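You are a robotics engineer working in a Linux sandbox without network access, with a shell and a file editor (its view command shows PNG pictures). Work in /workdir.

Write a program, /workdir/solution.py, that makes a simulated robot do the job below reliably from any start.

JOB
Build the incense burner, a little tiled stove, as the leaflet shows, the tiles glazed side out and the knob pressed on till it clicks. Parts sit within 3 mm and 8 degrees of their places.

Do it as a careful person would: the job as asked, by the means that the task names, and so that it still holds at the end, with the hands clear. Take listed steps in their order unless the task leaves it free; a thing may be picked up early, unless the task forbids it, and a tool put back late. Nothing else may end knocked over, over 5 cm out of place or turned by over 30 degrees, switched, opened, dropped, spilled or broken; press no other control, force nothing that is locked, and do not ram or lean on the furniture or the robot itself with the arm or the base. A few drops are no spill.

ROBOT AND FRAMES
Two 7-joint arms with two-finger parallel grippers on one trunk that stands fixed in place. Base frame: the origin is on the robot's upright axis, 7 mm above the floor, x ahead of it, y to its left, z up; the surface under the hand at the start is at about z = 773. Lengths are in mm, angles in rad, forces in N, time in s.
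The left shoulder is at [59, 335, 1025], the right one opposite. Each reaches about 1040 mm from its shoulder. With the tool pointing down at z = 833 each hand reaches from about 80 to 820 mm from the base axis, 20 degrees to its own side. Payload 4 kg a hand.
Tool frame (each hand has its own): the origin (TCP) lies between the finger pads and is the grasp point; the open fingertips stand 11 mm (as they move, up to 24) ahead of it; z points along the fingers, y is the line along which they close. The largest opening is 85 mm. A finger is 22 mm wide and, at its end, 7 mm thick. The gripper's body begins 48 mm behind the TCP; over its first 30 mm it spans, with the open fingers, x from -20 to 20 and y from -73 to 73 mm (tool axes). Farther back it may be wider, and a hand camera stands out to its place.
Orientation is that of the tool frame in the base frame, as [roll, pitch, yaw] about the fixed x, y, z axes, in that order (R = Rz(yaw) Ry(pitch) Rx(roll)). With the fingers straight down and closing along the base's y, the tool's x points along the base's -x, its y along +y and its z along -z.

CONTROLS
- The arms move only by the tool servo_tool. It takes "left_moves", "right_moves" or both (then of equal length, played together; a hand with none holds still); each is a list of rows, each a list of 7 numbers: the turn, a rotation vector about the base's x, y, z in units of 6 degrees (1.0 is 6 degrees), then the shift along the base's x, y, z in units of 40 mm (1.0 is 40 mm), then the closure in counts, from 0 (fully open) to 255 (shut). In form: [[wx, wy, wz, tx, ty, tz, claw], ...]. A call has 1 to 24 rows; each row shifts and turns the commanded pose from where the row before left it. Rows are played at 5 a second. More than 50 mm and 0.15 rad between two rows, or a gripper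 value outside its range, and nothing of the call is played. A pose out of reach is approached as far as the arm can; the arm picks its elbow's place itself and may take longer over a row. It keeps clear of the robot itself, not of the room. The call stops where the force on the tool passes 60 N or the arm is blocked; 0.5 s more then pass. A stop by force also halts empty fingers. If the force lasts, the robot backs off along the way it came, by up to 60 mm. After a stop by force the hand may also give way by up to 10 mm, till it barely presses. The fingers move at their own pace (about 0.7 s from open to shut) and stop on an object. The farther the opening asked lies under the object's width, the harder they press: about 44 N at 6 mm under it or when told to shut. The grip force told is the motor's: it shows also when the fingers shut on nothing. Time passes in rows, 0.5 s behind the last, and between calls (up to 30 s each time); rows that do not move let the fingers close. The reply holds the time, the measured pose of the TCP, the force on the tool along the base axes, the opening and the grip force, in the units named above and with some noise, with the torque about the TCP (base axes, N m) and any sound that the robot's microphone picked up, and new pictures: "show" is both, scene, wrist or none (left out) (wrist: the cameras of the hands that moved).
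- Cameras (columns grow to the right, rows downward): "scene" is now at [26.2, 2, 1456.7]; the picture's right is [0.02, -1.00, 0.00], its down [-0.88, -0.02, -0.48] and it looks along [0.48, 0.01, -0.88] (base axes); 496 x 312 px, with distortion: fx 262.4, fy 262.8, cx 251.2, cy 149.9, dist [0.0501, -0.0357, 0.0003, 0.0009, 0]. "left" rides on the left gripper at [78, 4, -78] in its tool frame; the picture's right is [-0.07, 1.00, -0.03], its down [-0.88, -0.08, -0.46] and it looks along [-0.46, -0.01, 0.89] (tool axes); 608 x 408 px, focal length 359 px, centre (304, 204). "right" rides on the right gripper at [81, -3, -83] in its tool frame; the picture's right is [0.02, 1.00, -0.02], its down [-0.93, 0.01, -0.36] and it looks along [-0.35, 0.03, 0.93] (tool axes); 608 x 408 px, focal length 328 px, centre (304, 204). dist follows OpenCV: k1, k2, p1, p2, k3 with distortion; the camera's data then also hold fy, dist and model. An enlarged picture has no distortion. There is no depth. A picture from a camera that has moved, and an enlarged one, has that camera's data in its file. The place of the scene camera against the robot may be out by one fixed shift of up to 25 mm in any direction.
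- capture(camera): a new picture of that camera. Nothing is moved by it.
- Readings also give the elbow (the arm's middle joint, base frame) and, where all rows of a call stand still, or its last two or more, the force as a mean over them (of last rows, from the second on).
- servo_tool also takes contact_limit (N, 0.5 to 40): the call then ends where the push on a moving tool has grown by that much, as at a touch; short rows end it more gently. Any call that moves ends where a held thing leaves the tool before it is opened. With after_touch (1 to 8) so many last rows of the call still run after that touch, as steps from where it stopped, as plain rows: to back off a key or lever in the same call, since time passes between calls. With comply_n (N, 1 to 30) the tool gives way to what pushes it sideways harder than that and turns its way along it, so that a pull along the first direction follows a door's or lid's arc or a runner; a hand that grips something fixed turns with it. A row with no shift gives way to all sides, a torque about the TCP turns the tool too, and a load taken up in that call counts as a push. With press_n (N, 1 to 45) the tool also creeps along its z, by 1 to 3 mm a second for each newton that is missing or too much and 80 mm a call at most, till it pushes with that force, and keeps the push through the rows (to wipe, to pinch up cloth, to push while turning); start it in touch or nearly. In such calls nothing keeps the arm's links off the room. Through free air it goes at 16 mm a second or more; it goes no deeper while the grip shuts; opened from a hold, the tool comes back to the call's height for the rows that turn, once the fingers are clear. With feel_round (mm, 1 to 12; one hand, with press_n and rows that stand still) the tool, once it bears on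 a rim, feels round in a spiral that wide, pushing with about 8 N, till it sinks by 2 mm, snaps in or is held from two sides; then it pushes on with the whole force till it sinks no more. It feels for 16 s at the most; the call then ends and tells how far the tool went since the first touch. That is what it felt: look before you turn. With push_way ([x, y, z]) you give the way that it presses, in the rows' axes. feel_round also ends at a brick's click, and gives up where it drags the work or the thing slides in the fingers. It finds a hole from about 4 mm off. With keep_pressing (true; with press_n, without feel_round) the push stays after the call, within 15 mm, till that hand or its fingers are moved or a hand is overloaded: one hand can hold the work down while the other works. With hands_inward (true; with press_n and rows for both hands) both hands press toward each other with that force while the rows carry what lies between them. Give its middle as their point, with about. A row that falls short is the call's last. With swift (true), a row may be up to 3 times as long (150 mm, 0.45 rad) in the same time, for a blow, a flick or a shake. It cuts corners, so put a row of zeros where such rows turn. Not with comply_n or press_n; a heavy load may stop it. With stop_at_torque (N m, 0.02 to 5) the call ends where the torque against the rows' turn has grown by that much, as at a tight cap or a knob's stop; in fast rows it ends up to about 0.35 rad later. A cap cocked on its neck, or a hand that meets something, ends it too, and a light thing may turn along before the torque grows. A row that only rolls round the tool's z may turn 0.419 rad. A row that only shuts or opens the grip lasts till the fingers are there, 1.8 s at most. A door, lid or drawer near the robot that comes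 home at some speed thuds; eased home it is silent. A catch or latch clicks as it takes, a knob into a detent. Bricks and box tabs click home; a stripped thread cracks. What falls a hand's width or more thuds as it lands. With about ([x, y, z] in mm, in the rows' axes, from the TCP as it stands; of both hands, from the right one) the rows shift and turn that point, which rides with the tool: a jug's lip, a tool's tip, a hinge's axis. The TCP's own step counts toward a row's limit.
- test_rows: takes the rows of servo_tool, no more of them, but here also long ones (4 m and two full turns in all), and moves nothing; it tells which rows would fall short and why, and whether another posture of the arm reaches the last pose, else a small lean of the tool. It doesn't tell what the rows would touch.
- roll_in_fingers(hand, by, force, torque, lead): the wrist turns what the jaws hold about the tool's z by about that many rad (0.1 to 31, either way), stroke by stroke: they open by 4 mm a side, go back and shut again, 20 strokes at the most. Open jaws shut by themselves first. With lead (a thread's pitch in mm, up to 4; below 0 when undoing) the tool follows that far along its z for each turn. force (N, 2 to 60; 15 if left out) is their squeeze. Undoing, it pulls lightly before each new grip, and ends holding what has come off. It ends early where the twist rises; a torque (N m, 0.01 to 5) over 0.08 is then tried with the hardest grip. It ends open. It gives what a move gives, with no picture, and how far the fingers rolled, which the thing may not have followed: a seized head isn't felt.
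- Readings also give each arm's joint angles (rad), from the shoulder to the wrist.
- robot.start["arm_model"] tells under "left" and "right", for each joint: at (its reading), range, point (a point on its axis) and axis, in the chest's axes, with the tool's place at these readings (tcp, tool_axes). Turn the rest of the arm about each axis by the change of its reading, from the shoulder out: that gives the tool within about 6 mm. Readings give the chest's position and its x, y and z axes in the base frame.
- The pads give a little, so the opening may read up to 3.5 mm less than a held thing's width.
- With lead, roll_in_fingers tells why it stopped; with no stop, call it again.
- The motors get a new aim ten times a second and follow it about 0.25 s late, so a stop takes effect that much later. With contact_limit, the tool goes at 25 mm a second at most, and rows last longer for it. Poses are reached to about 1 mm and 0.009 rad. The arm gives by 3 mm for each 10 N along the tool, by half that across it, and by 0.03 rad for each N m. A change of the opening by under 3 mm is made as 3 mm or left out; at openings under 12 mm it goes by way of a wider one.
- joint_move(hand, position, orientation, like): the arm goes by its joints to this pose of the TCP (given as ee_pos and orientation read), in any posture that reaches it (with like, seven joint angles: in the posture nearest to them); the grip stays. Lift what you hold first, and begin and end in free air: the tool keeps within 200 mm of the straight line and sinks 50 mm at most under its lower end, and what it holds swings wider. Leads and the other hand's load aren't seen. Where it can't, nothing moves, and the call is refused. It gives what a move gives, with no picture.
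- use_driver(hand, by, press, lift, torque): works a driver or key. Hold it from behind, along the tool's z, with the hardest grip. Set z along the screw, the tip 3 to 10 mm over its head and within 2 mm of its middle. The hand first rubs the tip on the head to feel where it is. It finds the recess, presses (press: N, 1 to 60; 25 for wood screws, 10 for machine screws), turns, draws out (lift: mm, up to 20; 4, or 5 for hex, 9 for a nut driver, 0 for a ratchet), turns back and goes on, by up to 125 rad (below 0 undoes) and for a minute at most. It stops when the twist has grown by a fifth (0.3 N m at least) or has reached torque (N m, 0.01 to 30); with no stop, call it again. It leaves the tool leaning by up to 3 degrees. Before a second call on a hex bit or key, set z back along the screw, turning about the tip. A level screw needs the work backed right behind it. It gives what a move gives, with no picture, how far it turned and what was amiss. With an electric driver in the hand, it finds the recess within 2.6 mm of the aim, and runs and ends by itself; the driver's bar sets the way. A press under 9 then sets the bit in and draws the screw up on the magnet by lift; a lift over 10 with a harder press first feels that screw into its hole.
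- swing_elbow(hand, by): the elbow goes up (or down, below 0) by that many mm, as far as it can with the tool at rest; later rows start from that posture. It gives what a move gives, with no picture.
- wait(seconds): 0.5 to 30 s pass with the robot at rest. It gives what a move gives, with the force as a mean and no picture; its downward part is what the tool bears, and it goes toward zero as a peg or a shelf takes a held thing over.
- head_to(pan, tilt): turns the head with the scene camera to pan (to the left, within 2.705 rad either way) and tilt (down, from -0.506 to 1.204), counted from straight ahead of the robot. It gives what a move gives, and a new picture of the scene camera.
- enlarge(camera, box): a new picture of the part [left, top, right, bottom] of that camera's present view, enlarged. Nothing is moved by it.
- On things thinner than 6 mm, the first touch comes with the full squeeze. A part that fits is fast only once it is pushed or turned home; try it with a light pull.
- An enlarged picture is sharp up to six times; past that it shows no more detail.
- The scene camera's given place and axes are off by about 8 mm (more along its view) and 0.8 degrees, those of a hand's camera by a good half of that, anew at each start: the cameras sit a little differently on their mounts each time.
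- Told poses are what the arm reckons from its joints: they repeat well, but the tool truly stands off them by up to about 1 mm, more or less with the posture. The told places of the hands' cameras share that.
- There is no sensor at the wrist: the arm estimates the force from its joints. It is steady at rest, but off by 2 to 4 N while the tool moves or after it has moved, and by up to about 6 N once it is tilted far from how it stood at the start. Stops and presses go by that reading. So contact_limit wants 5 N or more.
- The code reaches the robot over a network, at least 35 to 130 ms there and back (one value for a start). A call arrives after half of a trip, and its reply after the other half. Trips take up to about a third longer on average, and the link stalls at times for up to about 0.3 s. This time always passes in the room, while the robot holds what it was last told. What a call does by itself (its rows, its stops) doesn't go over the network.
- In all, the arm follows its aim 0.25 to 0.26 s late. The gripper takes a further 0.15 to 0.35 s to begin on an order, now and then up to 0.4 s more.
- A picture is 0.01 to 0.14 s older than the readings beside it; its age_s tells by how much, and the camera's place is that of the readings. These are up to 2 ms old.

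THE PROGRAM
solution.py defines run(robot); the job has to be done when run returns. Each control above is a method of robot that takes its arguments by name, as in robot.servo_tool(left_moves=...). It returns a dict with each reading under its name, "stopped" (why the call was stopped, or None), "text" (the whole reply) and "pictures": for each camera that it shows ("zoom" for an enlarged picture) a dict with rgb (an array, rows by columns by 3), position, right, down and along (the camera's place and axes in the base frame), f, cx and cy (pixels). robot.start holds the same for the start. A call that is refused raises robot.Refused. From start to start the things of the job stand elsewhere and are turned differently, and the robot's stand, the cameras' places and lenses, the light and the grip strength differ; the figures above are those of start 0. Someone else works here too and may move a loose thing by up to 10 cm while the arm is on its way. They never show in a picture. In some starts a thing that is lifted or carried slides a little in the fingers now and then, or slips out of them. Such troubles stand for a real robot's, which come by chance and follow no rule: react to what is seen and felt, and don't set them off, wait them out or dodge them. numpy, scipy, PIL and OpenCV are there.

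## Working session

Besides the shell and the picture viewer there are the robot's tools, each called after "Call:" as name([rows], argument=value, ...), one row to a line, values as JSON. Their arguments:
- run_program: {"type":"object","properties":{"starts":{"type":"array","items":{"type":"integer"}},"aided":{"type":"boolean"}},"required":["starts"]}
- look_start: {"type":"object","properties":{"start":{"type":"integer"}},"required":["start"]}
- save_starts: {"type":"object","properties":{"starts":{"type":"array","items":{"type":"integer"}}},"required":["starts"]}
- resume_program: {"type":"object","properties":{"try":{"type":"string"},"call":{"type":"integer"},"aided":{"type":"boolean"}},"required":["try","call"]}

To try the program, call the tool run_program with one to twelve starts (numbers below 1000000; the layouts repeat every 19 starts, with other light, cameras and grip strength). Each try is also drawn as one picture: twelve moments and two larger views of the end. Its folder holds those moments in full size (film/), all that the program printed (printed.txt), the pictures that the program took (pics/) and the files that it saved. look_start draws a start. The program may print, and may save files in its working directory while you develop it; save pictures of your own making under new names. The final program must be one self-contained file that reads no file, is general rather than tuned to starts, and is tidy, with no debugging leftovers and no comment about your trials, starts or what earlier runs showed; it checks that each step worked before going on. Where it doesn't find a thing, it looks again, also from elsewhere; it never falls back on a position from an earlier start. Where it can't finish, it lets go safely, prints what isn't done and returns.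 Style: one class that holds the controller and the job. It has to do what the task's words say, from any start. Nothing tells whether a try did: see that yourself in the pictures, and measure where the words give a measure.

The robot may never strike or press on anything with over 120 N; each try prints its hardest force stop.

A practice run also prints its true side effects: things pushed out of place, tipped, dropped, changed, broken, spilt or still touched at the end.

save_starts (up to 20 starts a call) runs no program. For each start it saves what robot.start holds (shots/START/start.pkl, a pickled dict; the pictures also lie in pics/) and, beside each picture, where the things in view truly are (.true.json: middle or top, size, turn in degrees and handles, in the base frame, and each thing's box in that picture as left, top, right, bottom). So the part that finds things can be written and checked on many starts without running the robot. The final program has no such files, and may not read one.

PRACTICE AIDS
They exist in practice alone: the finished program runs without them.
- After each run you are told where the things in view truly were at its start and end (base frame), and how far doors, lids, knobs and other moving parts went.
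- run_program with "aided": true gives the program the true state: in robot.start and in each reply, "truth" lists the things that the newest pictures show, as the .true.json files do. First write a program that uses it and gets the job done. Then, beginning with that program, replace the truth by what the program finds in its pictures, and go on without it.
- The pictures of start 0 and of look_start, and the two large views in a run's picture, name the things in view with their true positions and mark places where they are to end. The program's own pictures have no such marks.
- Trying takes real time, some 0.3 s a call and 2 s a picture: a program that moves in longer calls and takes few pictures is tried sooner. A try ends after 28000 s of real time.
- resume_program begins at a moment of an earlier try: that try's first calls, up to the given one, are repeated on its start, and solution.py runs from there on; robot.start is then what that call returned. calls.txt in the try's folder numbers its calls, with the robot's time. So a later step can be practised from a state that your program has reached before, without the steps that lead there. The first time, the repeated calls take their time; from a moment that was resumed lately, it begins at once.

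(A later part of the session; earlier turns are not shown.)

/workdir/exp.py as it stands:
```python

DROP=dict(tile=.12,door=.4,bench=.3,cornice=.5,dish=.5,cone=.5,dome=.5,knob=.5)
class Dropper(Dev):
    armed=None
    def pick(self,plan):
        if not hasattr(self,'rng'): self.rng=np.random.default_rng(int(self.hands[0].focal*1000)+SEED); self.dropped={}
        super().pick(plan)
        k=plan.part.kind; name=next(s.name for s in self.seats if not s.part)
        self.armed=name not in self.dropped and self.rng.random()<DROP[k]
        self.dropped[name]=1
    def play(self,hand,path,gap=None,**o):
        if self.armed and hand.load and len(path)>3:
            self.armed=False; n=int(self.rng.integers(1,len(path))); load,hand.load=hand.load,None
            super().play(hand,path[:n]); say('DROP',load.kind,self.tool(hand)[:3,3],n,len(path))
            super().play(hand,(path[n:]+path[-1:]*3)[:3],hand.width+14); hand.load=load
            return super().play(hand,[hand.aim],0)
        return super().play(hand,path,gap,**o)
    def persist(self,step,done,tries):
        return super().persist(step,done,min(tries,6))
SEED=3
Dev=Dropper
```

```bash
cd /workdir && ls && wc -l src/*.py && ls tries 2>/dev/null | tail -30; cat lg.sh; cat mk.sh
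```

```text
__pycache__
base0.py
base1.py
dev_tail.py
devlib.py
e1.py
e2.py
e3.py
e4.py
e5.py
e6.py
e7.py
e8.py
e9.py
exp.py
exp_drop.py
fin.py
fit1.py
fit2.py
fit3.py
fit4.py
fit5.py
lg.sh
mk.sh
mont.py
off.py
pics
runs
shots
solution.py
src
src_ctx4
src_ctx4b
st.py
start0
sub.py
t1.py
t10.py
t11.py
t12.py
t13.py
t14.py
t15.py
t16.py
t17.py
t18.py
t19.py
t2.py
t20.py
t21.py
t22.py
t23.py
t24.py
t25.py
t26.py
t27.py
t28.py
t29.py
t3.py
t30.py
t31.py
t32.py
t33.py
t34.py
t4.py
t40.py
t41.py
t42.py
t43.py
t44.py
t45.py
t46.py
t47.py
t48.py
t49.py
t5.py
t50.py
t51.py
t52.py
t53.py
t6.py
t7.py
t8.py
t9.py
tmp
tri.py
vw.py
  169 src/a_geo.py
  194 src/b_models.py
  124 src/c_fit.py
  212 src/d_find.py
   40 src/e_arm.py
  275 src/f_ctl.py
  318 src/g_see.py
  162 src/h_plan.py
  308 src/i_job.py
 1802 total
# lg.sh run from to : compact log lines
sed -n "$2,$3p" runs/$1/log.txt | sed -E "s/ q \[[^]]*\]//; s/\[ +/[/g; s/([^ ]) +/\1 /g; s/\{'contact_limit': /L/; s/the commanded pose is now the measured one//; s/\{'stopped': '?(stopped)?//" | cut -c1-${4:-190}
cat src/*.py dev_tail.py exp.py > solution.py; python -m py_compile solution.py
```

```bash
cd /workdir && cat src/f_ctl.py src/h_plan.py src/i_job.py
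```

```text
# ---------------------------------------------------------------- the robot at work

# The first look is aimed here, at the table in front of the robot.
AHEAD = np.array([460.0, 60.0, 785.0])
# How high a part is lifted, how far the tool may lean, and the steps in which it is tried around a round part.
LIFT, MOST_LEAN, SPIN_STEP = 60.0, 1.1, np.pi / 12
# The sideways offsets at which a part is offered to its seat, one after the other.
FEELING = [(0, 0), (0, 0), (0.9, 0), (-0.9, 0), (0, 1), (0, -1), (1.8, 0), (-1.8, 0), (0, 0)]
SIDES = (X, -X, Y, -Y, Z, -Z)


class StoveBuilder:
    """The controller of both arms, and the job.

    A step that does not work raises RuntimeError; the job then looks again and has another go.
    Of a hand, aim is the commanded pose; mount and grip are the poses of its camera and its load in the tool frame.
    """

    def __init__(self, robot):
        self.robot = robot
        self.readings = robot.start
        self.hands = []
        for name, side in (("left", 1), ("right", -1)):
            picture = robot.start["pictures"][name]
            shoulder = np.add(robot.start["chest position"], robot.start["arm_model"][name]["point"][1])
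            hand = Record(name=name, side=side, shoulder=shoulder, parked=False,
                          claw=0, load=None, grip=None, width=0.0, pads=np.zeros(3),
                          grey=None, focal=picture["f"], size=np.array(picture["rgb"].shape[1::-1]))
            hand.aim = self.tool(hand)
            hand.told_mount = hand.mount = inverse(hand.aim) @ self.camera_pose(picture)
            self.hands.append(hand)
        self.scale = 1.0
        self.shapes = {}
        self.things, self.missing, self.seats, self.failed_grasps = [], [], [], []
        self.frame = self.board = None
        self.stove_in_doubt = self.clicked = False
        self.brush = 0.0  # how far the fingers may brush other things aside to get at a part

    # ------------------------------------------------------------ readings and rows

    def tool(self, hand):
        angles = self.readings[hand.name + "_orientation"]
        return pose(self.readings[hand.name + "_ee_pos"], Rotation.from_euler("xyz", angles).as_matrix())

    def gap(self, hand):
        return self.readings[hand.name + "_finger_gap"]

    def joints(self, hand):
        return np.array(self.readings[hand.name + "_joint angles"])

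    def holds(self, hand, least, most=85):
        """Whether the fingers press on something, at an opening between these two."""
        return least < self.gap(hand) < most and self.readings[hand.name + "_grip_force"] > 5

    def mind_load(self, hand):
        """Notes it if the load has left the fingers."""
        if hand.load and not self.holds(hand, hand.width / 2):
            part, hand.load = hand.load, None
            self.lose(part, self.tool(hand)[:3, 3])
            raise RuntimeError(f"the {part.kind} slipped from the {hand.name} hand")

    def play(self, hand, path, gap=None, **options):
        """Sends a path as rows. Returns why it was stopped, or None."""
        if gap is not None:
            hand.claw = int(np.clip(round(255 * (1 - gap / 85)), 0, 255))
        hand.parked = False
        for first in range(0, len(path), 24):
            poses = [hand.aim] + path[first:first + 24]
            rows = [np.r_[rotvec(b @ inverse(a)) / np.radians(6), (b - a)[:3, 3] / 40].tolist() + [hand.claw]
                    for a, b in zip(poses, poses[1:])]
            self.readings = self.robot.servo_tool(**{hand.name + "_moves": rows}, **options)
            self.clicked |= any(sound in str(self.readings.get("heard")) for sound in ("snap", "click"))
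            tool, hand.aim = self.tool(hand), poses[-1]
            if self.readings["stopped"] or "press_n" in options:
                way = tool[:3, 2] if "press_n" in options else unit((poses[-1] - poses[0])[:3, 3])
                hand.aim = pose(way * (way @ (tool - hand.aim)[:3, 3])) @ hand.aim
            astray = norm((tool - hand.aim)[:3, 3]) > 6 or norm(rotvec(tool @ inverse(hand.aim))) > 0.05
            if astray:
                hand.aim = tool
            self.mind_load(hand)
            if self.readings["stopped"] or astray:
                return self.readings["stopped"] or "the arm fell short"
        return None

    def glide(self, hand, goal, step=42.0, **options):
        return self.play(hand, straight_path(hand.aim, goal, step=step), **options)

    def shift(self, hand, by, step=42.0, **options):
        return self.glide(hand, pose(by) @ hand.aim, step, **options)

    def settle(self, hand, goal, tolerance):
        """Goes gently to a near goal, with corrections down to the tolerance. Returns whether the way was free."""
        for share in (0.7, 0.6, 0.5):
            tool = self.tool(hand)
            hand.aim = nudged(hand.aim, share * np.r_[(tool - hand.aim)[:3, 3], rotvec(tool @ inverse(hand.aim))])
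            touched = self.glide(hand, goal, 10, contact_limit=8)
            error = (self.tool(hand) - goal)[:3, 3]
            if touched or norm(error) > 2.4 or norm(error * (1, 1, 0.6)) < tolerance:
                break
        return norm(error) <= 2.4

    def set_gap(self, hand, gap):
        self.play(hand, [hand.aim], gap)

    def rest(self, seconds=0.5):
        self.readings = self.robot.wait(seconds=seconds)

    # ------------------------------------------------------------ keeping clear of things

    def shape(self, kind):
        if kind not in self.shapes:
            spacing = {"board": 10, "leaflet": 60, "frame": 3, "cornice": 2.5, "cone": 1, "knob": 1}.get(kind, 1.5)
            self.shapes[kind] = make_shape(SOLIDS[kind], 1 if kind == "leaflet" else self.scale, spacing, 1.5 * spacing)
        return self.shapes[kind]

    def add_thing(self, kind, place):
        thing = Record(kind=kind, pose=place, built=kind == "frame", plate=np.zeros(2))
        self.things.append(thing)
        return thing

    def loose(self, *kinds):
        return [thing for thing in self.things if thing.kind in kinds and not thing.built]

    def middle(self, thing):
        return apply(thing.pose, self.shape(thing.kind).middle)

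    def beyond(self, points, inset=0.0):
        """How far points lie outside the board's outline, or outside one that is inset from it."""
        outside = abs(apply(inverse(self.board.pose), points)[..., :2]) - self.scale * BOARD_HALF + inset
        return norm(outside.clip(0), axis=-1)

    def others(self, *apart_from):
        return [thing for thing in self.things if not any(thing is other for other in apart_from)]

    def distances(self, points, apart_from=(), enough=30.0):
        """How far the points stay from the table and from each thing near them, up to enough."""
        found = [points[:, 2].min() - self.board.pose[2, 3] + BOARD_THICKNESS if self.board else enough]
        low, high = points.min(0), points.max(0)
        for thing in self.others(*apart_from):
            shape, middle = self.shape(thing.kind), self.middle(thing)
            if norm(middle - middle.clip(low, high)) < shape.radius + enough:
                local = apply(inverse(thing.pose), points)
                near = ((local > shape.low - enough) & (local < shape.high + enough)).all(1)
                if near.any():
                    found.append(depths(shape, local[near]).min())
        return np.minimum(found, enough)

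    def clearance(self, points, apart_from=()):
        return self.distances(points, apart_from).min()

    def outline(self, hand):
        """Points all over the hand and its load, in the tool frame."""
        points = hand_model(round(self.gap(hand))).points
        if hand.load:
            shape = self.shape(hand.load.kind)
            points = np.vstack([points, apply(hand.grip, np.vstack([shape.corners[::3], shape.skin[::6]]))])
        return points

    def reachable(self, hand, tool, margin=0.0):
        room, last_joint = posture(hand.shoulder, tool)
        return room > margin and abs(last_joint) < 2.95

    def can_follow(self, hand, path):
        """Whether the arm stays within its limits all along a path; a wrist that is bent backward is not foreseen."""
        room, last_joint = np.array([posture(hand.shoulder, tool) for tool in [hand.aim] + path]).T
        last_joint = np.unwrap(np.r_[-hand.side * self.joints(hand)[6], last_joint])[1:]
        may_turn = self.joints(hand)[5] < 0 or abs(last_joint).max() < max(3.1, abs(last_joint[0]) + 0.1)
        return may_turn and room.min() > min(room[0], 0) - 4

    def route(self, hand, goal, gap=None):
        """The lowest clear path that goes up, across and down to the goal."""
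        start, points = hand.aim, self.outline(hand)
        if gap is not None:
            points = np.vstack([points, hand_model(round(gap)).fingers.edge])

        def room(tool):
            return self.clearance(apply(tool, points), [hand.load])

        def clear(poses, needed):
            return all(room(b) > needed and room((a + b) / 2) > needed for a, b in zip(poses, poses[1:]))

        at_start, at_goal, lowest = room(start) - 2, max(room(goal) - 2, 1), min(start[2, 3], goal[2, 3])
        for needed, bow, height in product((18, 8), (0, 90, -90), lowest + np.r_[0:100:20, 100:301:40]):
            corners = [pose(Z * max(height - tool[2, 3], 0)) @ tool for tool in (start, goal)]
            for extra_spin in (0, -2 * np.pi, 2 * np.pi):
                across = straight_path(*corners, extra_spin, step=42 if bow == 0 else 25)
                if bow and len(across) < 12:
                    continue
                across = [pose(X * bow * np.sin(np.pi * (k + 1) / len(across))) @ tool for k, tool in enumerate(across)]
                up = straight_path(start, corners[0]) if height > start[2, 3] else []
                down = straight_path(corners[1], goal) if height > goal[2, 3] else []
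                if (self.can_follow(hand, up + across + down) and clear(corners[:1] + across, needed)
                        and clear([start] + up, min(needed, at_start))
                        and clear(corners[1:] + down, min(needed, at_goal))):
                    return up + across + down
        raise RuntimeError(f"no clear way for the {hand.name} hand")

    def travel(self, hand, goal, gap=None):
        """Takes the hand through free air to the goal, with the other hand out of its way."""
        for other in self.hands:
            if self.wound_up(hand, 1.7) if other is hand else not other.parked:
                self.park(other)
        self.follow(hand, goal, gap)

    def follow(self, hand, goal, gap=None):
        stopped = self.play(hand, self.route(hand, goal, gap), gap)
        if stopped and not self.readings["stopped"]:
            stopped = self.play(hand, self.route(hand, goal, gap), gap)
        if stopped:
            raise RuntimeError(f"the {hand.name} hand did not arrive: {stopped}")

    def wound_up(self, hand, limit):
        return max(abs(self.joints(hand)[[2, 4]])) > limit or self.joints(hand)[5] < 0

    def park(self, hand):
        """Takes the hand out to its own side, and there unwinds the arm if it needs it."""
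        place = pose(hand.shoulder + (330, 200 * hand.side, 30), tool_axes(1.3 * hand.side))
        self.follow(hand, place)
        if self.wound_up(hand, 1.2):
            angles = Rotation.from_matrix(place[:3, :3]).as_euler("xyz").tolist()
            self.readings = self.robot.joint_move(hand=hand.name, position=place[:3, 3].tolist(), orientation=angles,
                                                  like=[-0.55 * hand.side, 0.2, 0, 1.6, 0, 1.3, 2.4])
            hand.aim = self.tool(hand)
        hand.parked = True

    # ------------------------------------------------------------ taking pictures

    @staticmethod
    def camera_pose(picture):
        axes = np.c_[picture["right"], picture["down"], picture["along"]]
        return pose(picture["position"], Rotation.from_matrix(axes).as_matrix())

    def enlarged(self, hand, low, high):
        window = np.r_[low, high].round().astype(int).tolist()
        return self.robot.enlarge(camera=hand.name, box=window)["pictures"]["zoom"]

    def as_view(self, hand, picture, rgb):
        return Record(hand=hand, rgb=rgb, focal=picture["f"], centre=np.array([picture["cx"], picture["cy"]]) - 0.5,
                      tool=self.camera_pose(picture) @ inverse(hand.told_mount), gap=self.gap(hand), colours=None,
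                      tone=toned(rgb, rgb.shape != picture["rgb"].shape))

    def wide_view(self, hand, fine=False):
        """All that the hand's camera sees; a fine view is pieced together from four enlargements."""
        count = 2 if fine else 1
        part = hand.size / count
        pieces = [[self.enlarged(hand, part * (i, j), part * (i + 1, j + 1)) for i in range(count)]
                  for j in range(count)]
        return self.as_view(hand, pieces[0][0], np.vstack([np.hstack([p["rgb"] for p in row]) for row in pieces]))

    def close_view(self, hand, points, margin=10.0):
        """An enlargement that shows these points, and margin mm around them."""
        seen = apply(inverse(self.tool(hand) @ hand.mount), points)
        where = pixels(Record(focal=hand.focal, centre=hand.size / 2), seen)
        extent = np.ptp(where, axis=0) + 2 * margin * hand.focal / max(seen[:, 2].mean(), 50)
        half = hand.size / 2 * np.clip((extent / hand.size).max(), 0.2, 1)
        middle = np.clip((where.min(0) + where.max(0)) / 2, half, hand.size - half)
        picture = self.enlarged(hand, middle - half, middle + half)
        return self.as_view(hand, picture, picture["rgb"])

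    def face(self, hand, target, distance, spin, pitch=0.0, roll=0.0):
        """Points the hand's camera at the target, as nearly with this attitude as the arm can."""
        sight = unit(hand.mount[:3, :3] @ (0, -0.12, 1))
        points = self.outline(hand)
        tips = 0, -0.15, 0.15, -0.3, 0.3, -0.5, 0.5
        changes = product((0, -0.4, 0.4, -0.9, 0.9), tips, tips, (0, -0.15, 0.2, 0.5))
        for a, b, c, farther in sorted(changes, key=lambda change: norm(np.multiply(change, (0.5, 1, 1, 1.5)))):
            axes = tool_axes(spin + a, pitch + b, roll + c)
            tool = pose(target - axes @ (hand.mount[:3, 3] + sight * distance * (1 + farther)), axes)
            if self.reachable(hand, tool, 20) and self.clearance(apply(tool, points), [hand.load]) > 25:
                self.travel(hand, tool, None if hand.load else 85)
                self.rest()
                return
        raise RuntimeError(f"the {hand.name} hand finds no place to look from")

    # ------------------------------------------------------------ choosing how to move a part

    def levelled(self, kind, place, slack=2.0):
        """The pose without any barely measurable tilt, or gap to the board or table.

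        A tipped round part is also spun till its y is level.
        """
        shape, axes = self.shape(kind), place[:3, :3]
        up = max(np.vstack([axes.T, -axes.T]), key=lambda axis: axis[2])
< truncated lines 286-450 >
...     return shifts[np.argmax(scores * np.where(abs(shifts) < 1.9, 1.3, 1))]

    def check(self, hand, part):
        """Measures a part below the hand, and gives it up for lost if it is not there."""
        self.rest()
        view = self.close_view(hand, self.corners(part.kind, part.pose), 15)
        across = unit(view.tool[:3, 1] * (1, 1, 0))
        along = np.cross(across, Z)
        fits = [self.measure(part.kind, pose(k * across) @ part.pose, [view], [part], RESTING) for k in (0, -2, 2)]
        place = best_fit(fits).pose
        place = pose(along * self.best_shift(part, place, view, along, -4.8, 5)) @ place
        fit = self.measure(part.kind, place, [view], [part], RESTING, (1, 0.7, 0.7, 0.5))
        if max(fit.quality, fit.share - 0.35) < 0.42 or norm((fit.pose - part.pose)[:3, 3]) > 6:
            self.lose(part, self.middle(part))
            raise RuntimeError(f"the {part.kind} is not where it should be")
        part.pose = fit.pose

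    def pick(self, plan):
        """Looks at the part from close by, takes it and lifts it."""
        hand, part, grasp, start = plan.hand, plan.part, plan.grasp, plan.start
        part.pose = start.place
        try:
            self.travel(hand, start.tool @ pose(-LIFT * Z), start.gap)
        except RuntimeError:
            self.failed_grasps.append(start.tool)
            raise
        self.check(hand, part)
        goal = part.pose @ grasp.local @ pose(-hand.pads)
        if self.settle(hand, goal, 1.0):
            self.set_gap(hand, grasp.width - 4 if part.kind == "cone" else 0)
        if not self.holds(hand, grasp.width - 4.5, grasp.width + 3):
            self.failed_grasps.append(goal)
            self.let_go(hand, start.gap, LIFT)
            self.lose(part, self.middle(part))
            raise RuntimeError(f"the fingers did not get the {part.kind}")
        grip = inverse(self.tool(hand)) @ part.pose
        grip[1, 3] = inverse(grasp.local)[1, 3] + hand.pads[1]
        hand.load, hand.grip, hand.width, self.brush = part, grip, grasp.width, 0.0
        self.shift(hand, LIFT * Z, 15)
        if part.kind == "dome":
            hand.grip = grip @ turn(Z * self.vent_angle(hand))

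    def vent_angle(self, hand):
        """How far the held dome is spun from the way the leaflet shows it, with one of its vents at the front."""
        self.rest()
        place = self.tool(hand) @ hand.grip
        view = self.close_view(hand, self.corners("dome", place))
        self.read_colours(view)
        angles = heading(inverse(camera_from_base(view) @ place)[:3, 3]) + np.linspace(-np.pi, np.pi, 61) / VENT_COUNT
        arc = VENT_RADIUS * (np.outer(np.cos(angles), X) + np.outer(np.sin(angles), Y))
        band = self.scale * np.array([arc + (VENT_HEIGHT + up) * Z for up in (-3, 0, 3)])
        green = look_up(view, locate(view, apply(place, band)), GREEN).sum(0)
        return np.angle(green @ np.exp(1j * VENT_COUNT * (angles - heading(-Y)))) / VENT_COUNT

    def ease_off(self, hand):
        """Takes off any upward or downward push."""
        self.play(hand, [pose(Z * (self.tool(hand) - hand.aim)[2, 3]) @ hand.aim])

    def let_go(self, hand, gap, rise, place=None):
        """Takes off any push, opens the fingers and rises; the load stays at this place."""
        if hand.load:
            hand.load.pose, hand.load = place, None
        self.ease_off(hand)
        self.set_gap(hand, gap)
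        self.shift(hand, rise * Z, 15)

    def correct_height(self, hand, by):
        """Takes the load to hang this much higher, on the same line of sight from the camera."""
        sight = apply(hand.grip, self.shape(hand.load.kind).middle) - hand.mount[:3, 3]
        hand.grip = pose(sight * by / min(self.tool(hand)[2, :3] @ sight, -norm(sight) / 2)) @ hand.grip

    def sight_load(self, hand, view):
        """Measures how the load sits in the fingers, where it may have slid. Returns by how much that changed."""
        part, before = hand.load, view.tool @ hand.grip
        slide = self.best_shift(part, before, view, -Z, -8, 16)
        start = pose(-Z * slide * (abs(slide) > 1.3)) @ before
        fit = self.measure(part.kind, start, [view], [part], HELD, (1.5, 1, 0.7, 0.5), view.tool[:3, :3])
        if fit.quality < 0.35:
            fit = self.improve(fit, [view], [part], 0.55)
        if fit.quality >= 0.35:
            hand.grip, sunk = inverse(view.tool) @ fit.pose, (before - fit.pose)[2, 3]
            if abs(sunk) < 2.7:
                self.correct_height(hand, sunk)
        return norm((view.tool @ hand.grip - before)[:3, 3])

    def sight_base(self, base, view):
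        """Measures the thing that takes the load. Returns by how much its place changed."""
        before = self.levelled(base.kind, base.pose)
        fit = self.measure_level(base, before, [view])
        if fit.share < 0.5:
            self.stove_in_doubt = True
            raise RuntimeError(f"the {base.kind} is not where it was")
        if base is self.frame:
            self.move_stove(fit.pose)
        base.pose = fit.pose
        return norm((fit.pose - before)[:3, 3])

    def aim_load(self, hand, seat, budget=np.inf):
        """The best stance that brings the load to its seat as it is held, or None."""
        spin_step = 2 * np.pi / VENT_COUNT if seat.name == "dome" else SPIN_STEP
        grasp = Record(local=inverse(hand.grip), width=hand.width, spin_step=spin_step)
        return self.stance(hand, hand.load, self.seat_pose(seat), grasp, seat.depth + 20, seat.lean + 0.1, budget,
                           slack=1.5)

    def put(self, hand, seat):
        """Lines the load up with a seat by sight, lowers it in by touch and lets go."""
        part, base, end = hand.load, self.base_of(seat), self.aim_load(hand, seat)
        if not end:
            raise RuntimeError(f"the {part.kind} cannot reach its place as it is held")
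        local, on_board = inverse(base.pose) @ end.place, base is self.board

        def above(height, aside=(0, 0)):
            tool = base.pose @ local @ inverse(hand.grip)
            return pose(rot(Z * heading(tool[:3, 0])) @ np.r_[aside, height]) @ tool

        def height():
            return (self.tool(hand) - above(0))[2, 3]

        def sight():
            self.rest()
            tools = self.tool(hand), above(seat.depth - 5)
            view = self.close_view(hand, np.vstack([self.corners(part.kind, tool @ hand.grip) for tool in tools]), 25)
            return (0 if on_board else self.sight_base(base, view)) + self.sight_load(hand, view)

        # The cornice would hide the frame, so it is held aside for the look.
        lookout = next(((x, 0) for x in (-60, -40, -20) if seat.name == "cornice"
                        and self.reachable(hand, above(seat.depth + 22, (x, 0)))), (0, 0))
        self.travel(hand, above(seat.depth + 22, lookout))
        self.clicked = False
        for number, aside in enumerate(FEELING):
            if sight() > 2.5:
                self.settle(hand, above(seat.depth + 12, lookout), 2)
                sight()
            if self.settle(hand, above(seat.depth + 4, aside), 2 if on_board else 0.5):
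                self.shift(hand, -(height() + 10) * Z, 2, contact_limit=7)
            seated = height() < seat.enough
            if seated and (abs(height()) < 1.3 or number or seat.name not in LOOSE_FITTING):
                break
            if abs(error := (not seated) * (seat.depth - 0.4) - height()) < 12:
                self.correct_height(hand, error)
            self.shift(hand, (seat.depth + 12 - height()) * Z, 10)
            self.glide(hand, above(seat.depth + 12, lookout), 15)
        else:
            raise RuntimeError(f"the {part.kind} does not go into its place")
        if seat.name == "knob":
            self.press_home(hand)
            self.centre_dome(hand, base)
        self.let_go(hand, end.gap, max(LIFT, seat.depth), base.pose @ local)
        self.check(hand, part)

    def press_home(self, hand):
        """Presses down, harder and harder, until the knob clicks."""
        for force in (14, 24, 34, 44):
            if not self.clicked:
                self.play(hand, [hand.aim] * 10, press_n=force, push_way=[0, 0, -1])

    def centre_dome(self, hand, dome):
        """Slides the dome by its knob to the middle of the stove, as the pressing may have shifted it."""
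        self.ease_off(hand)
        cornice = next(thing for thing in self.things if thing.kind == "cornice")
        for _ in range(3):
            self.rest()
            view = self.close_view(hand, self.corners("cornice", cornice.pose), 35)
            fits = [self.measure_level(thing, thing.pose, [view]) for thing in (dome, cornice, self.frame)]
            middles = fits[1].pose[:3, 3], apply(fits[2].pose, self.scale * STOVE_Y * Y)
            middle = np.average(middles, 0, [np.clip(fit.count * (fit.share > 0.5), 1, 200) for fit in fits[1:]])
            offset, before = (middle - fits[0].pose[:3, 3]) * (1, 1, 0), self.tool(hand)
            if fits[0].share < 0.5 or not 1 < norm(offset) < 5:
                break
            self.settle(hand, pose(offset + 0.3 * Z) @ before, 0.6)
        dome.pose = pose((self.tool(hand) @ hand.grip - dome.pose)[:3, 3] * (1, 1, 0)) @ dome.pose

    def set_down(self, hand):
        """Puts the load on a free spot, upright if the hand can turn it so."""
        part, tool = hand.load, self.tool(hand)
        for up in Z, max(SIDES, key=lambda side: side @ (tool @ hand.grip)[2, :3]):
            for spot in islice(self.spots(part, tool[:3, 3], up), 60):
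                if self.aim_load(hand, spot, 14):
                    return self.put(hand, spot)
        raise RuntimeError(f"there is no room to put down the {part.kind}")

    # ------------------------------------------------------------ the job

    def note_seated(self, seat):
        """The part that has been seen to sit in this seat, if any; it then counts as built in."""
        for part in self.loose(seat.kind):
            error = inverse(self.seat_pose(seat)) @ part.pose
            yaw = wrap(heading(error[:3, 0]), PERIODS[part.kind]) if part.kind in PERIODS else 0
            if norm(error[:3, 3]) < 2.8 and np.hypot(norm(error[:2, 2]), yaw) < 0.13:
                part.built, seat.part = True, part
        return seat.part

    def on_stove(self, part):
        return (abs(apply(inverse(self.frame.pose), self.middle(part))) < self.shape("frame").high)[:2].all()

    def fill(self, seat):
        """Moves a part to this seat, by way of free spots where it needs a new grasp."""
        for entry in self.missing:
            if entry.near is not None or not self.loose(seat.kind):
                self.find_again(entry, self.seat_pose(seat))
        if seat.kind == "door":
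            self.seek_door()
        for _ in range(5):
            if self.note_seated(seat):
                break
            if not (parts := self.loose(seat.kind)):
                raise RuntimeError(f"no {seat.kind} is in sight")
            parts = [part for part in parts if self.on_stove(part)] or parts
            plan = self.plan(parts, self.endings(parts[0], [seat]), budget=25) or self.detour(parts, seat)
            self.pick(plan)
            self.put(plan.hand, plan.seat)

    def press_knob(self):
        """Presses the knob home with the fingertips, if it has not clicked while it was held."""
        if not self.clicked:
            top = apply(self.seat_pose(self.seats[-1]), self.shape("knob").high * Z)
            hand = self.nearer_hand(top)
            self.travel(hand, pose(top + (fingertip(0) + 25) * Z, tool_axes(1.3 * hand.side)), 0)
            self.shift(hand, -30 * Z, 2, contact_limit=7)
            self.press_home(hand)
            self.let_go(hand, 0, LIFT)

    def recover(self):
        """After a setback: lifts the hands clear, inspects the stove if need be, and puts down any load."""
        self.rest()
        for hand in self.hands:
            for _ in range(5):
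                if self.clearance(apply(self.tool(hand), self.outline(hand)), [hand.load]) < 15:
                    self.shift(hand, 30 * Z, 15)
        if self.stove_in_doubt:
            self.inspect()
        for hand in self.hands:
            if hand.load:
                self.set_down(hand)

    def prepare(self):
        """Gets to know the scene, and lists the seats at the kit's size.

        A part is in once it touches down less than enough above its seat; lean is how far the tool may lean there.
        """
        if not self.board:
            self.calibrate()
        self.survey()
        self.seats = [Record(name=name, kind=kind, base=base, local=pose(self.scale * np.array(place), rot(Z * yaw)),
                             depth=self.scale * depth, enough=5.5 if kind == "knob" else min(3.2, depth / 3),
                             lean=0.45, cost=0.0, part=None)
                      for name, kind, base, place, yaw, depth in seat_list()]

    def withdraw(self, hand):
        """Takes a hand out of the way; anything that it still holds is first lowered onto what lies beneath."""
        if hand.load:
            self.shift(hand, (self.board.pose - hand.aim)[2, 3] * Z, 5, contact_limit=7)
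            self.let_go(hand, hand.width + 10, LIFT, self.tool(hand) @ hand.grip)
        self.park(hand)

    def attempt(self, step):
        """Runs a step, and tells why if it does not work."""
        try:
            step()
        except (RuntimeError, ValueError, cv2.error, self.robot.Refused) as setback:
            print(setback)

    def persist(self, step, done, tries):
        """Has goes at a step until it is done."""
        for _ in range(tries):
            if not any(hand.load for hand in self.hands):
                self.attempt(step)
            if done():
                return True
            self.attempt(self.recover)
        return False

    def fill_seats(self):
        """Follows the leaflet, step by step, as far as that works."""
        def next_step():
            self.fill(next(seat for seat in self.seats if not seat.part))

        return all(seat.part or self.persist(next_step, lambda: seat.part, 9) for seat in self.seats)

    def build(self):
        """The whole job."""
        pressed = False
        if self.persist(self.prepare, lambda: self.seats, 3) and self.fill_seats():
            pressed = self.persist(self.press_knob, lambda: self.clicked, 2)
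            self.attempt(self.inspect)
            self.fill_seats()
        for hand, _ in product(self.hands, range(3)):
            if not hand.parked or hand.load:
                self.attempt(partial(self.withdraw, hand))
        undone = [seat.name for seat in self.seats if not seat.part] if self.seats else ["all parts"]
        undone += [] if pressed else ["pressing the knob home"]
        print("Not done: " + ", ".join(undone) if undone else "The incense burner is built.")


def run(robot):
    StoveBuilder(robot).build()
```

```bash
cd /workdir && cat src/h_plan.py; sed -n 1,25p src/i_job.py
```

```text
    # ------------------------------------------------------------ choosing how to move a part

    def levelled(self, kind, place, slack=2.0):
        """The pose without any barely measurable tilt, or gap to the board or table.

        A tipped round part is also spun till its y is level.
        """
        shape, axes = self.shape(kind), place[:3, :3]
        up = max(np.vstack([axes.T, -axes.T]), key=lambda axis: axis[2])
        if norm(up[:2]) * shape.radius < slack:
            axes = shortest_turn(up, Z) @ axes
        if kind not in PERIODS and norm(axes[:2, 2]) > 0.01:
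            axes = axes @ rot(Z * heading(-axes[2]))
        place = pose(apply(place, shape.middle), axes) @ pose(-shape.middle)
        height = self.corners(kind, place)[:, 2].min() - self.board.pose[2, 3]
        gap = min(height, height + self.scale * BOARD_THICKNESS, key=abs)
        return pose(-Z * gap * (abs(gap) < 3.5)) @ place

    def grasps(self, kind):
        """The ways to hold a part, as tool poses in its own frame, the best liked first."""
        grasps, flips = [], (0, np.pi) if PERIODS.get(kind) == 2 * np.pi else (0,)
        for closing, width, point, inset, pitches, cost in HOLDS[kind]:
            for flip, pitch in product(flips, np.unique(np.outer((-1, 1), pitches))):
                axes, span = rot(closing) @ tool_axes(flip, pitch), width * self.scale
                local = pose(self.scale * np.array(point) + axes[:, 2] * (inset * self.scale - fingertip(span)), axes)
                x, _, z = apply(inverse(local), self.shape(kind).skin).T
                if ((abs(x) < 9) & (z < fingertip(span) - 2)).any():
                    grasps.append(Record(local=local, width=span, spin_step=SPIN_STEP,
                                         cost=cost + 3 * min(abs(pitch), 0.42)))
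        return sorted(grasps, key=lambda grasp: grasp.cost)

    def strain(self, hand, tool, lift, most_lean):
        """A cost for leaning, most of all off the board, and for nearing the arm's limits up to lift mm higher."""
        lean = np.arccos(np.clip(-tool[2, 2], -1, 1))
        if lean > most_lean:
            return np.inf
        rooms, last_joints = np.array([posture(hand.shoulder, pose(Z * up) @ tool) for up in (0, lift)]).T
        if rooms.min() < 0 or abs(last_joints).max() > 2.85:
            return np.inf
        overhang = max(0, self.beyond(apply(tool, -100 * Z)) - self.beyond(tool[:3, 3]))
        cramp = ramp(rooms.min(), 25, 0) + ramp(abs(last_joints).max(), 2.2, 2.85)
        return 2 * lean ** 2 + overhang / 25 + 2 * cramp

    def distrust(self, tool):
        """A cost for tool poses like those at which a grasp has failed."""
        return sum(8 * np.exp(-(norm((tool - failed)[:3, 3]) / 5) ** 2
                              - (norm(np.cross(tool[:3, 1:3].T, failed[:3, 1:3].T)) / 0.4) ** 2)
                   for failed in self.failed_grasps)

    def stance(self, hand, part, place, grasp, lift, most_lean, budget=np.inf, slack=0.0, approach=()):
        """The best tool pose and finger opening for this grasp on a part at this place, if any is within the budget.

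        The hand also has to be free and in reach when it is drawn back by each length of the approach.
        """
        spins = np.arange(0, 2 * np.pi - 0.1, PERIODS.get(part.kind, grasp.spin_step))
        places = [place @ turn(Z * spin) for spin in spins]
        strains = [self.strain(hand, spun @ grasp.local, lift, most_lean) for spun in places]
        best = None
        for strain, spun in sorted(zip(strains, places), key=lambda pair: pair[0]):
            if strain >= budget:
                break
            tool = spun @ grasp.local
            if not all(self.reachable(hand, tool @ pose(-back * Z)) for back in approach):
                continue
            strain += 3 * abs(tool[2, 1]) + (self.distrust(tool) if approach else 0)
            for margin, cost in ((6, strain), (4, strain + 0.5), (2.5, strain + 1.5)):
                gap = round(grasp.width + 2 * margin)
                points = apply(tool, hand_model(gap).points) + 1.5 * Z  # a light touch from above does no harm
                if cost < budget:
                    rooms = self.distances(points, [part], 8 - slack) + slack
                    cost += (4 / rooms - 0.5).sum() if rooms.min() > 0.3 else np.inf
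                if cost < budget and all(self.clearance(points - back * tool[:3, 2], [part]) > 4 - 2 * slack
                                         for back in approach):
                    best, budget = Record(cost=cost, place=spun, tool=tool, gap=gap), cost
        return best

    def endings(self, part, seats, dislike=10.0, most_cost=30.0):
        """For each grasp and hand that can put the part in one of the seats: the best such seat, and the cost."""
        for grasp, hand in product(self.grasps(part.kind), self.hands):
            best, budget = None, most_cost
            for seat in seats if grasp.cost < dislike else ():
                place = self.seat_pose(seat)
                if end := self.stance(hand, part, place, grasp, seat.depth + 30, seat.lean, budget - seat.cost):
                    best = Record(hand=hand, grasp=grasp, seat=seat, cost=grasp.cost + seat.cost + end.cost)
                    budget = seat.cost + end.cost - 0.3
            if best:
                yield best

    def plan(self, parts, endings, lying=None, budget=45.0):
        """The cheapest way to take one of the parts to one of the endings, or None.

        With lying, the part is taken to lie there instead of where it is. With a choice of parts
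        the hand farther from the seat goes first, to leave the other one's for where it cannot reach.
        """
        best = None
        for ending in endings:
            hand, seat = ending.hand, ending.seat
            if ending.grasp.cost + seat.cost / 2 >= budget:
                break
            cost = ending.cost + 0.3 * (len(parts) > 1 and hand is self.nearer_hand(self.seat_pose(seat)[:3, 3]))
            for part in parts if cost < budget else ():
                place = self.levelled(part.kind, part.pose if lying is None else lying)
                if start := self.stance(hand, part, place, ending.grasp, LIFT, MOST_LEAN, budget - cost,
                                        self.brush if lying is None else 0, (LIFT / 2, LIFT)):
                    budget = cost + start.cost
                    best = Record(hand=hand, part=part, grasp=ending.grasp, start=start, seat=seat, cost=budget)
        return best

    def seat_pose(self, seat):
        return self.base_of(seat).pose @ seat.local

    def base_of(self, seat):
        return next(thing for thing in self.things if thing.kind == seat.base)

    def spots(self, part, near, up=Z, room=15):
        """Free places on the board, as seats, where a part can be stood with this side up; the nearest first."""
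        shape = self.shape(part.kind)
        steps = np.linspace(-1, 1, 19) * (shape.radius + room)
        disc = lattice(steps, steps, 6).reshape(-1, 3)
        disc = disc[norm(disc[:, :2], axis=1) <= steps[-1]]
        xs, ys = (np.arange(-half, half, 28) for half in self.scale * BOARD_HALF - shape.radius - 15)
        points = lattice(xs, ys).reshape(-1, 3)
        for point in sorted(points, key=lambda point: norm(apply(self.board.pose, point) - near) - point[0] / 2):
            if self.clearance(apply(self.board.pose, point + disc), [part]) > 5:
                for yaw in np.arange(0, PERIODS.get(part.kind, 1) if up[2] == 1 else 2 * np.pi, np.pi / 2):
                    local = pose(point - Z * (shape.corners @ up).min(), rot(Z * yaw) @ shortest_turn(up, Z))
                    yield Record(name="free spot", base="board", local=local, depth=0.0, enough=12,
                                 lean=MOST_LEAN, cost=0.0)

    def stopovers(self, part, endings, up, room, budget=18.0):
        """Free spots from which the part, put down with this side up, can be taken on to one of the endings."""
        found, near = [], (self.middle(part) + self.frame.pose[:3, 3]) / 2
        for number, spot in enumerate(islice(self.spots(part, near, up, room), 100)):
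            if onward := self.plan([part], endings, self.seat_pose(spot), budget):
                spot.cost = onward.cost + 0.03 * number
                found.append(spot)
            if len(found) == 12:
                break
        return sorted(found, key=lambda spot: spot.cost)

    def detour(self, parts, seat):
        """A plan that stands a part where it can be taken to its seat, or else lays it where it can be stood up.

        A part that lies upside down in a tight place is first taken to where it can be laid on its side.
        """
        for part in sorted(parts, key=lambda part: -part.pose[2, 2]):
            standing = list(self.endings(part, self.stopovers(part, list(self.endings(part, [seat])), Z, 15)))
            plan = self.plan([part], standing)
            for up in SIDES[:4 if part.kind in PERIODS else 1]:
                if not plan or plan.cost > 13:
                    lying = self.endings(part, self.stopovers(part, standing, up, 35), np.inf)
                    plan = self.plan([part], lying, budget=plan.cost if plan else 80) or plan
            if not plan and part.pose[2, 2] < -0.5:
                lying = list(self.endings(part, self.stopovers(part, standing, X, 35)))
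                upturned = self.endings(part, self.stopovers(part, lying, -Z, 35, 35), np.inf, 50)
                plan = self.plan([part], upturned, budget=80)
            if plan:
                return plan
        self.brush = 2.5
        self.lose(parts[0], self.middle(parts[0]))
        raise RuntimeError(f"no hand can take the {parts[0].kind} as it lies")

    # ------------------------------------------------------------ taking a part and putting it down

    def corners(self, kind, place):
        return apply(place, self.shape(kind).corners)

    def best_shift(self, part, place, view, way, least, most):
        """How far a part has to be shifted this way to suit the view best; small shifts are preferred."""
        shape, camera, shifts = self.shape(part.kind), camera_from_base(view), np.arange(least, most, 0.4)
        self.read_colours(view)
        screens = self.screens(view, apply(place, shape.middle), shape.radius + most, [part])
        scores = slide_scores(view, shape, camera @ place, screens, camera[:3, :3] @ way, shifts)
        return shifts[np.argmax(scores * np.where(abs(shifts) < 1.9, 1.3, 1))]

    def check(self, hand, part):
        """Measures a part below the hand, and gives it up for lost if it is not there."""
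        self.rest()
        view = self.close_view(hand, self.corners(part.kind, part.pose), 15)
        across = unit(view.tool[:3, 1] * (1, 1, 0))
        along = np.cross(across, Z)
        fits = [self.measure(part.kind, pose(k * across) @ part.pose, [view], [part], RESTING) for k in (0, -2, 2)]
        place = best_fit(fits).pose
        place = pose(along * self.best_shift(part, place, view, along, -4.8, 5)) @ place
        fit = self.measure(part.kind, place, [view], [part], RESTING, (1, 0.7, 0.7, 0.5))
        if max(fit.quality, fit.share - 0.35) < 0.42 or norm((fit.pose - part.pose)[:3, 3]) > 6:
```

```bash
cd /workdir && ls runs | tail -8; for s in 59 60 76 83; do echo == $s; cat runs/020_start$s/printed.txt | cut -c1-200 | head -40; wc -l runs/020_start$s/log.txt; done; cat dev_tail.py
```

```text
019_start83
019_start84
020_start59
020_start60
020_start63
020_start76
020_start83
020_start84
== 59
the bench slipped from the right hand
the fingers did not get the bench
the fingers did not get the bench
the fingers did not get the bench
no hand can take the bench as it lies
the fingers did not get the bench
Not done: left bench, right bench, lower front left door, lower front right tile, lower right tile, lower back right tile, lower back left tile, lower left tile, upper front left tile, upper front rig
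219 runs/020_start59/log.txt
== 60
the fingers did not get the bench
the bench slipped from the left hand
the door slipped from the right hand
the dish slipped from the left hand
the cone slipped from the left hand
the cone does not go into its place
the cone is not where it should be
no clear way for the right hand
no clear way for the right hand
no clear way for the right hand
no clear way for the right hand
no clear way for the right hand
Not done: cone, dome, knob, pressing the knob home
997 runs/020_start60/log.txt
== 76
the tile slipped from the left hand
the cone slipped from the right hand
no hand can take the cone as it lies
no clear way for the left hand
The incense burner is built.
901 runs/020_start76/log.txt
== 83
the bench slipped from the left hand
the tile slipped from the left hand
the dish slipped from the right hand
the cone does not go into its place
The incense burner is built.
1116 runs/020_start83/log.txt

import pickle,time,traceback,copy
Setback=RuntimeError
LOG=open('log.txt','w')
def say(*a): print(*a,file=LOG,flush=True)
np.set_printoptions(precision=2,suppress=True,linewidth=220)
class Counting:
    def __init__(s,r): s.r=r; s.n=0; s.start=r.start; s.Refused=r.Refused
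    def __getattr__(s,k):
        f=getattr(s.r,k)
        def g(**a):
            s.n+=1
            return f(**a)
        return g
def brief(a):
    if isinstance(a,np.ndarray) and a.shape==(4,4): return f'{a[:3,3]} z{a[:3,2]} y{np.degrees(heading(a[:3,0])):.1f}'
    if isinstance(a,Record):
        d=vars(a)
        if 'grasp' in d: return f'<plan {a.hand.name} {brief(a.part)} to {a.seat.name} cost {a.cost:.1f} w{a.grasp.width:.1f} gap{a.start.gap} {brief(a.grasp.local)}>'
        if 'quality' in d: return f"<fit {a.kind} q{a.quality:.2f} s{a.share:.2f} c{a.colour:.2f} n{a.count:.0f} v{a.values} {brief(a.pose)}>"
        return '<'+' '.join(str(d[k]) for k in ('name','kind') if k in d)+(' '+brief(d['pose']) if 'pose' in d else '')+'>'
    if isinstance(a,(list,tuple)): return '['+', '.join(brief(x) for x in a[:14])+']'
    if isinstance(a,float): return f'{a:.2f}'
    return str(a)[:200]
class Dev(StoveBuilder):
    tag=''; nv=0; depth=0
    def as_view(self,hand,picture,rgb):
        v=super().as_view(hand,picture,rgb)
        d={k:x for k,x in vars(v).items() if k not in('tone','hand','rgb')}
        d.update(jpg=cv2.imencode('.jpg',rgb[:,:,::-1],[cv2.IMWRITE_JPEG_QUALITY,97,cv2.IMWRITE_JPEG_SAMPLING_FACTOR,cv2.IMWRITE_JPEG_SAMPLING_FACTOR_444])[1],hand=hand.name,tag=self.tag,mount=hand.mount,state=self.state(),n=self.nv)
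        with open('views.pkl','ab') as f: pickle.dump(d,f)
        say(' '*self.depth,'view',self.nv,self.tag); self.nv+=1
        return v
    def state(self):
        return pickle.dumps({k:({a:b for a,b in v.items() if a not in('pictures','truth')} if k=='readings' else v) for k,v in vars(self).items() if k not in('robot','shapes','depth','tag','nv')})
    def play(self,hand,path,gap=None,**o):
        try: r=super().play(hand,path,gap,**o)
        finally:
            T=self.tool(hand); s=self.readings; h=hand.name
            extra={k:v for k,v in s.items() if not k.startswith(('left','right','chest','head')) and k not in('text','pictures','time_s','truth') and v is not None}
            say(' '*self.depth,'.',h[0],f'#{self.robot.n}',len(path),path[-1][:3,3],'err',(T-path[-1])[:3,3],'F',s[h+'_contact_force'],'gap',s[h+'_finger_gap'],s[h+'_grip_force'],'q',np.array(s[h+'_joint angles']).round(1),'t',s['time_s'],o or '',extra or '')
        return r
def traced(name,quiet=False):
    f=getattr(StoveBuilder,name)
    def g(self,*a,**k):
        old=self.tag
        if name in('measure','improve') and old in('search','improve','measure_level') or name=='correct_height' and old=='sight_load': return f(self,*a,**k)
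        if name in SAVE:
            with open('states.pkl','ab') as o: pickle.dump((self.robot.n,self.state()),o)
        if not quiet and name!='measure_level': say(' '*self.depth+name,f'#{self.robot.n}',*[brief(x) for x in a])
        self.depth+=1; self.tag=name; t=time.process_time()
        try: r=f(self,*a,**k)
        except Setback as e:
            say(' '*self.depth+'!!',name,e); raise
        finally: self.depth-=1; self.tag=old
        if r is not None: say(' '*self.depth+'=',name,brief(r),'%.1fs'%(time.process_time()-t))
        return r
    setattr(Dev,name,g)
SAVE=['fill']
for n in 'spot_frame calibrate survey seek_door find_again find_stove lose fill pick put recover detour sight_load correct_height set_down press_knob centre_dome vent_angle inspect measure_level'.split():
    if hasattr(StoveBuilder,n): traced(n)
for n in 'search measure improve'.split():
    if hasattr(StoveBuilder,n): traced(n,True)
def run(robot):
    b=Dev(Counting(robot))
    pickle.dump({k:v for k,v in robot.start.items()},open('start.pkl','wb'))
    try:
        b.build()
        if all(s.part for s in b.seats):
            V=[]
            for h in b.hands: V+=b.look_around(h,b.middle(b.frame)+40*Z,330); b.park(h)
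            F=StoveBuilder.measure(b,'frame',b.frame.pose,V,[b.frame]); b.move_stove(F.pose); o=''
            for t in b.things:
                if t.kind in('cornice','dome','knob','bench'):
                    f=StoveBuilder.measure(b,t.kind,t.pose,V,[t],(2,2,2,.01,.01,.05)); o+=f" {t.kind[:3]}{((inverse(F.pose)@f.pose)[:3,3]-b.scale*STOVE_Y*Y).round(1)}"
            say('FINAL %.3f'%b.scale,o)
    except Exception: say(traceback.format_exc()); print('CRASH',traceback.format_exc()[-300:])
    with open('states.pkl','ab') as o: pickle.dump((b.robot.n,b.state()),o)
```

```bash
cd /workdir && grep -h FINAL runs/020_*/log.txt; grep -n 'cone' runs/020_start83/log.txt | grep -E '^[0-9]+: *(fill|pick|put|!!)' | cut -c1-150;  grep -n 'cone' runs/020_start60/log.txt | grep -E '^[0-9]+: *(fill|pick|put|!!)' | cut -c1-200
```

```text
FINAL 1.023  cor[ 1.7 -0.  93.9] ben[87.   0.4  9.3] ben[-87.2  -0.4   8.7] dom[  1.6   0.2 110.5] kno[  1.7   0.1 162. ]
FINAL 1.002  cor[-0.3  0.2 91.8] dom[  0.1   0.9 108. ] ben[-85.2  -0.2  10.1] ben[85.1  0.1  9.4] kno[ -0.4   1.4 158.1]
FINAL 0.969  cor[-1.9  0.2 89.4] dom[ -1.7   0.2 104.9] ben[-81.6   0.8   9.2] kno[ -1.8  -0.2 153.8] ben[82.3  1.   9.4]
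814:fill #590 <cone cone>
815: pick #590 <plan left <cone [ 483.96 -219.76  784.96] z[ 0. -0.  1.] y-2.1> to cone cost 2.7 w13.0 gap25 [ 0.    0.   30.82] z[ 0.  0. -1.] y180.0
825: put #596 <left> <cone cone>
928:  !! put the cone does not go into its place
929: !! fill the cone does not go into its place
949:fill #670 <cone cone>
950: pick #670 <plan left <cone [580.42 288.79 784.05] z[0. 0. 1.] y121.7> to cone cost 1.9 w13.0 gap25 [ 0.    0.   30.82] z[ 0.  0. -1.] y180.0>
960: put #677 <left> <cone cone>
741:fill #566 <cone cone>
742: pick #566 <plan left <cone [ 343.52 -191.69  790.97] z[-0.01 -0.01  1.  ] y1.6> to cone cost 1.9 w13.4 gap25 [ 0.  0. 31.] z[ 0.  0. -1.] y180.0>
753: put #573 <left> <cone cone>
759:  !! put the cone slipped from the left hand
760: !! fill the cone slipped from the left hand
762:fill #577 <cone cone>
774: pick #596 <plan left <cone [365.79 -77.98 804.78] z[ 0.08 -0.    1.  ] y-0.4> to cone cost 1.9 w13.4 gap25 [ 0.  0. 31.] z[ 0.  0. -1.] y180.0>
785: put #603 <left> <cone cone>
888:  !! put the cone does not go into its place
889: !! fill the cone does not go into its place
910:   !! put the cone is not where it should be
911:  !! set_down the cone is not where it should be
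912: !! recover the cone is not where it should be
913:fill #680 <cone cone>
925: pick #698 <plan right <cone [459.83 192.48 796.23] z[ 0.33 -0.94  0.  ] y-60.7> to free spot cost 16.5 w13.4 gap25 [-19.3    0.     9.01] z[ 1.  0. -0.] y180.0>
956: pick #717 <plan right <cone [437.38 196.49 796.4 ] z[-1.   -0.07 -0.  ] y19.5> to free spot cost 11.4 w13.4 gap25 [19.32  0.   20.73] z[-0.87  0.   -0.5 ] y180.0>
```

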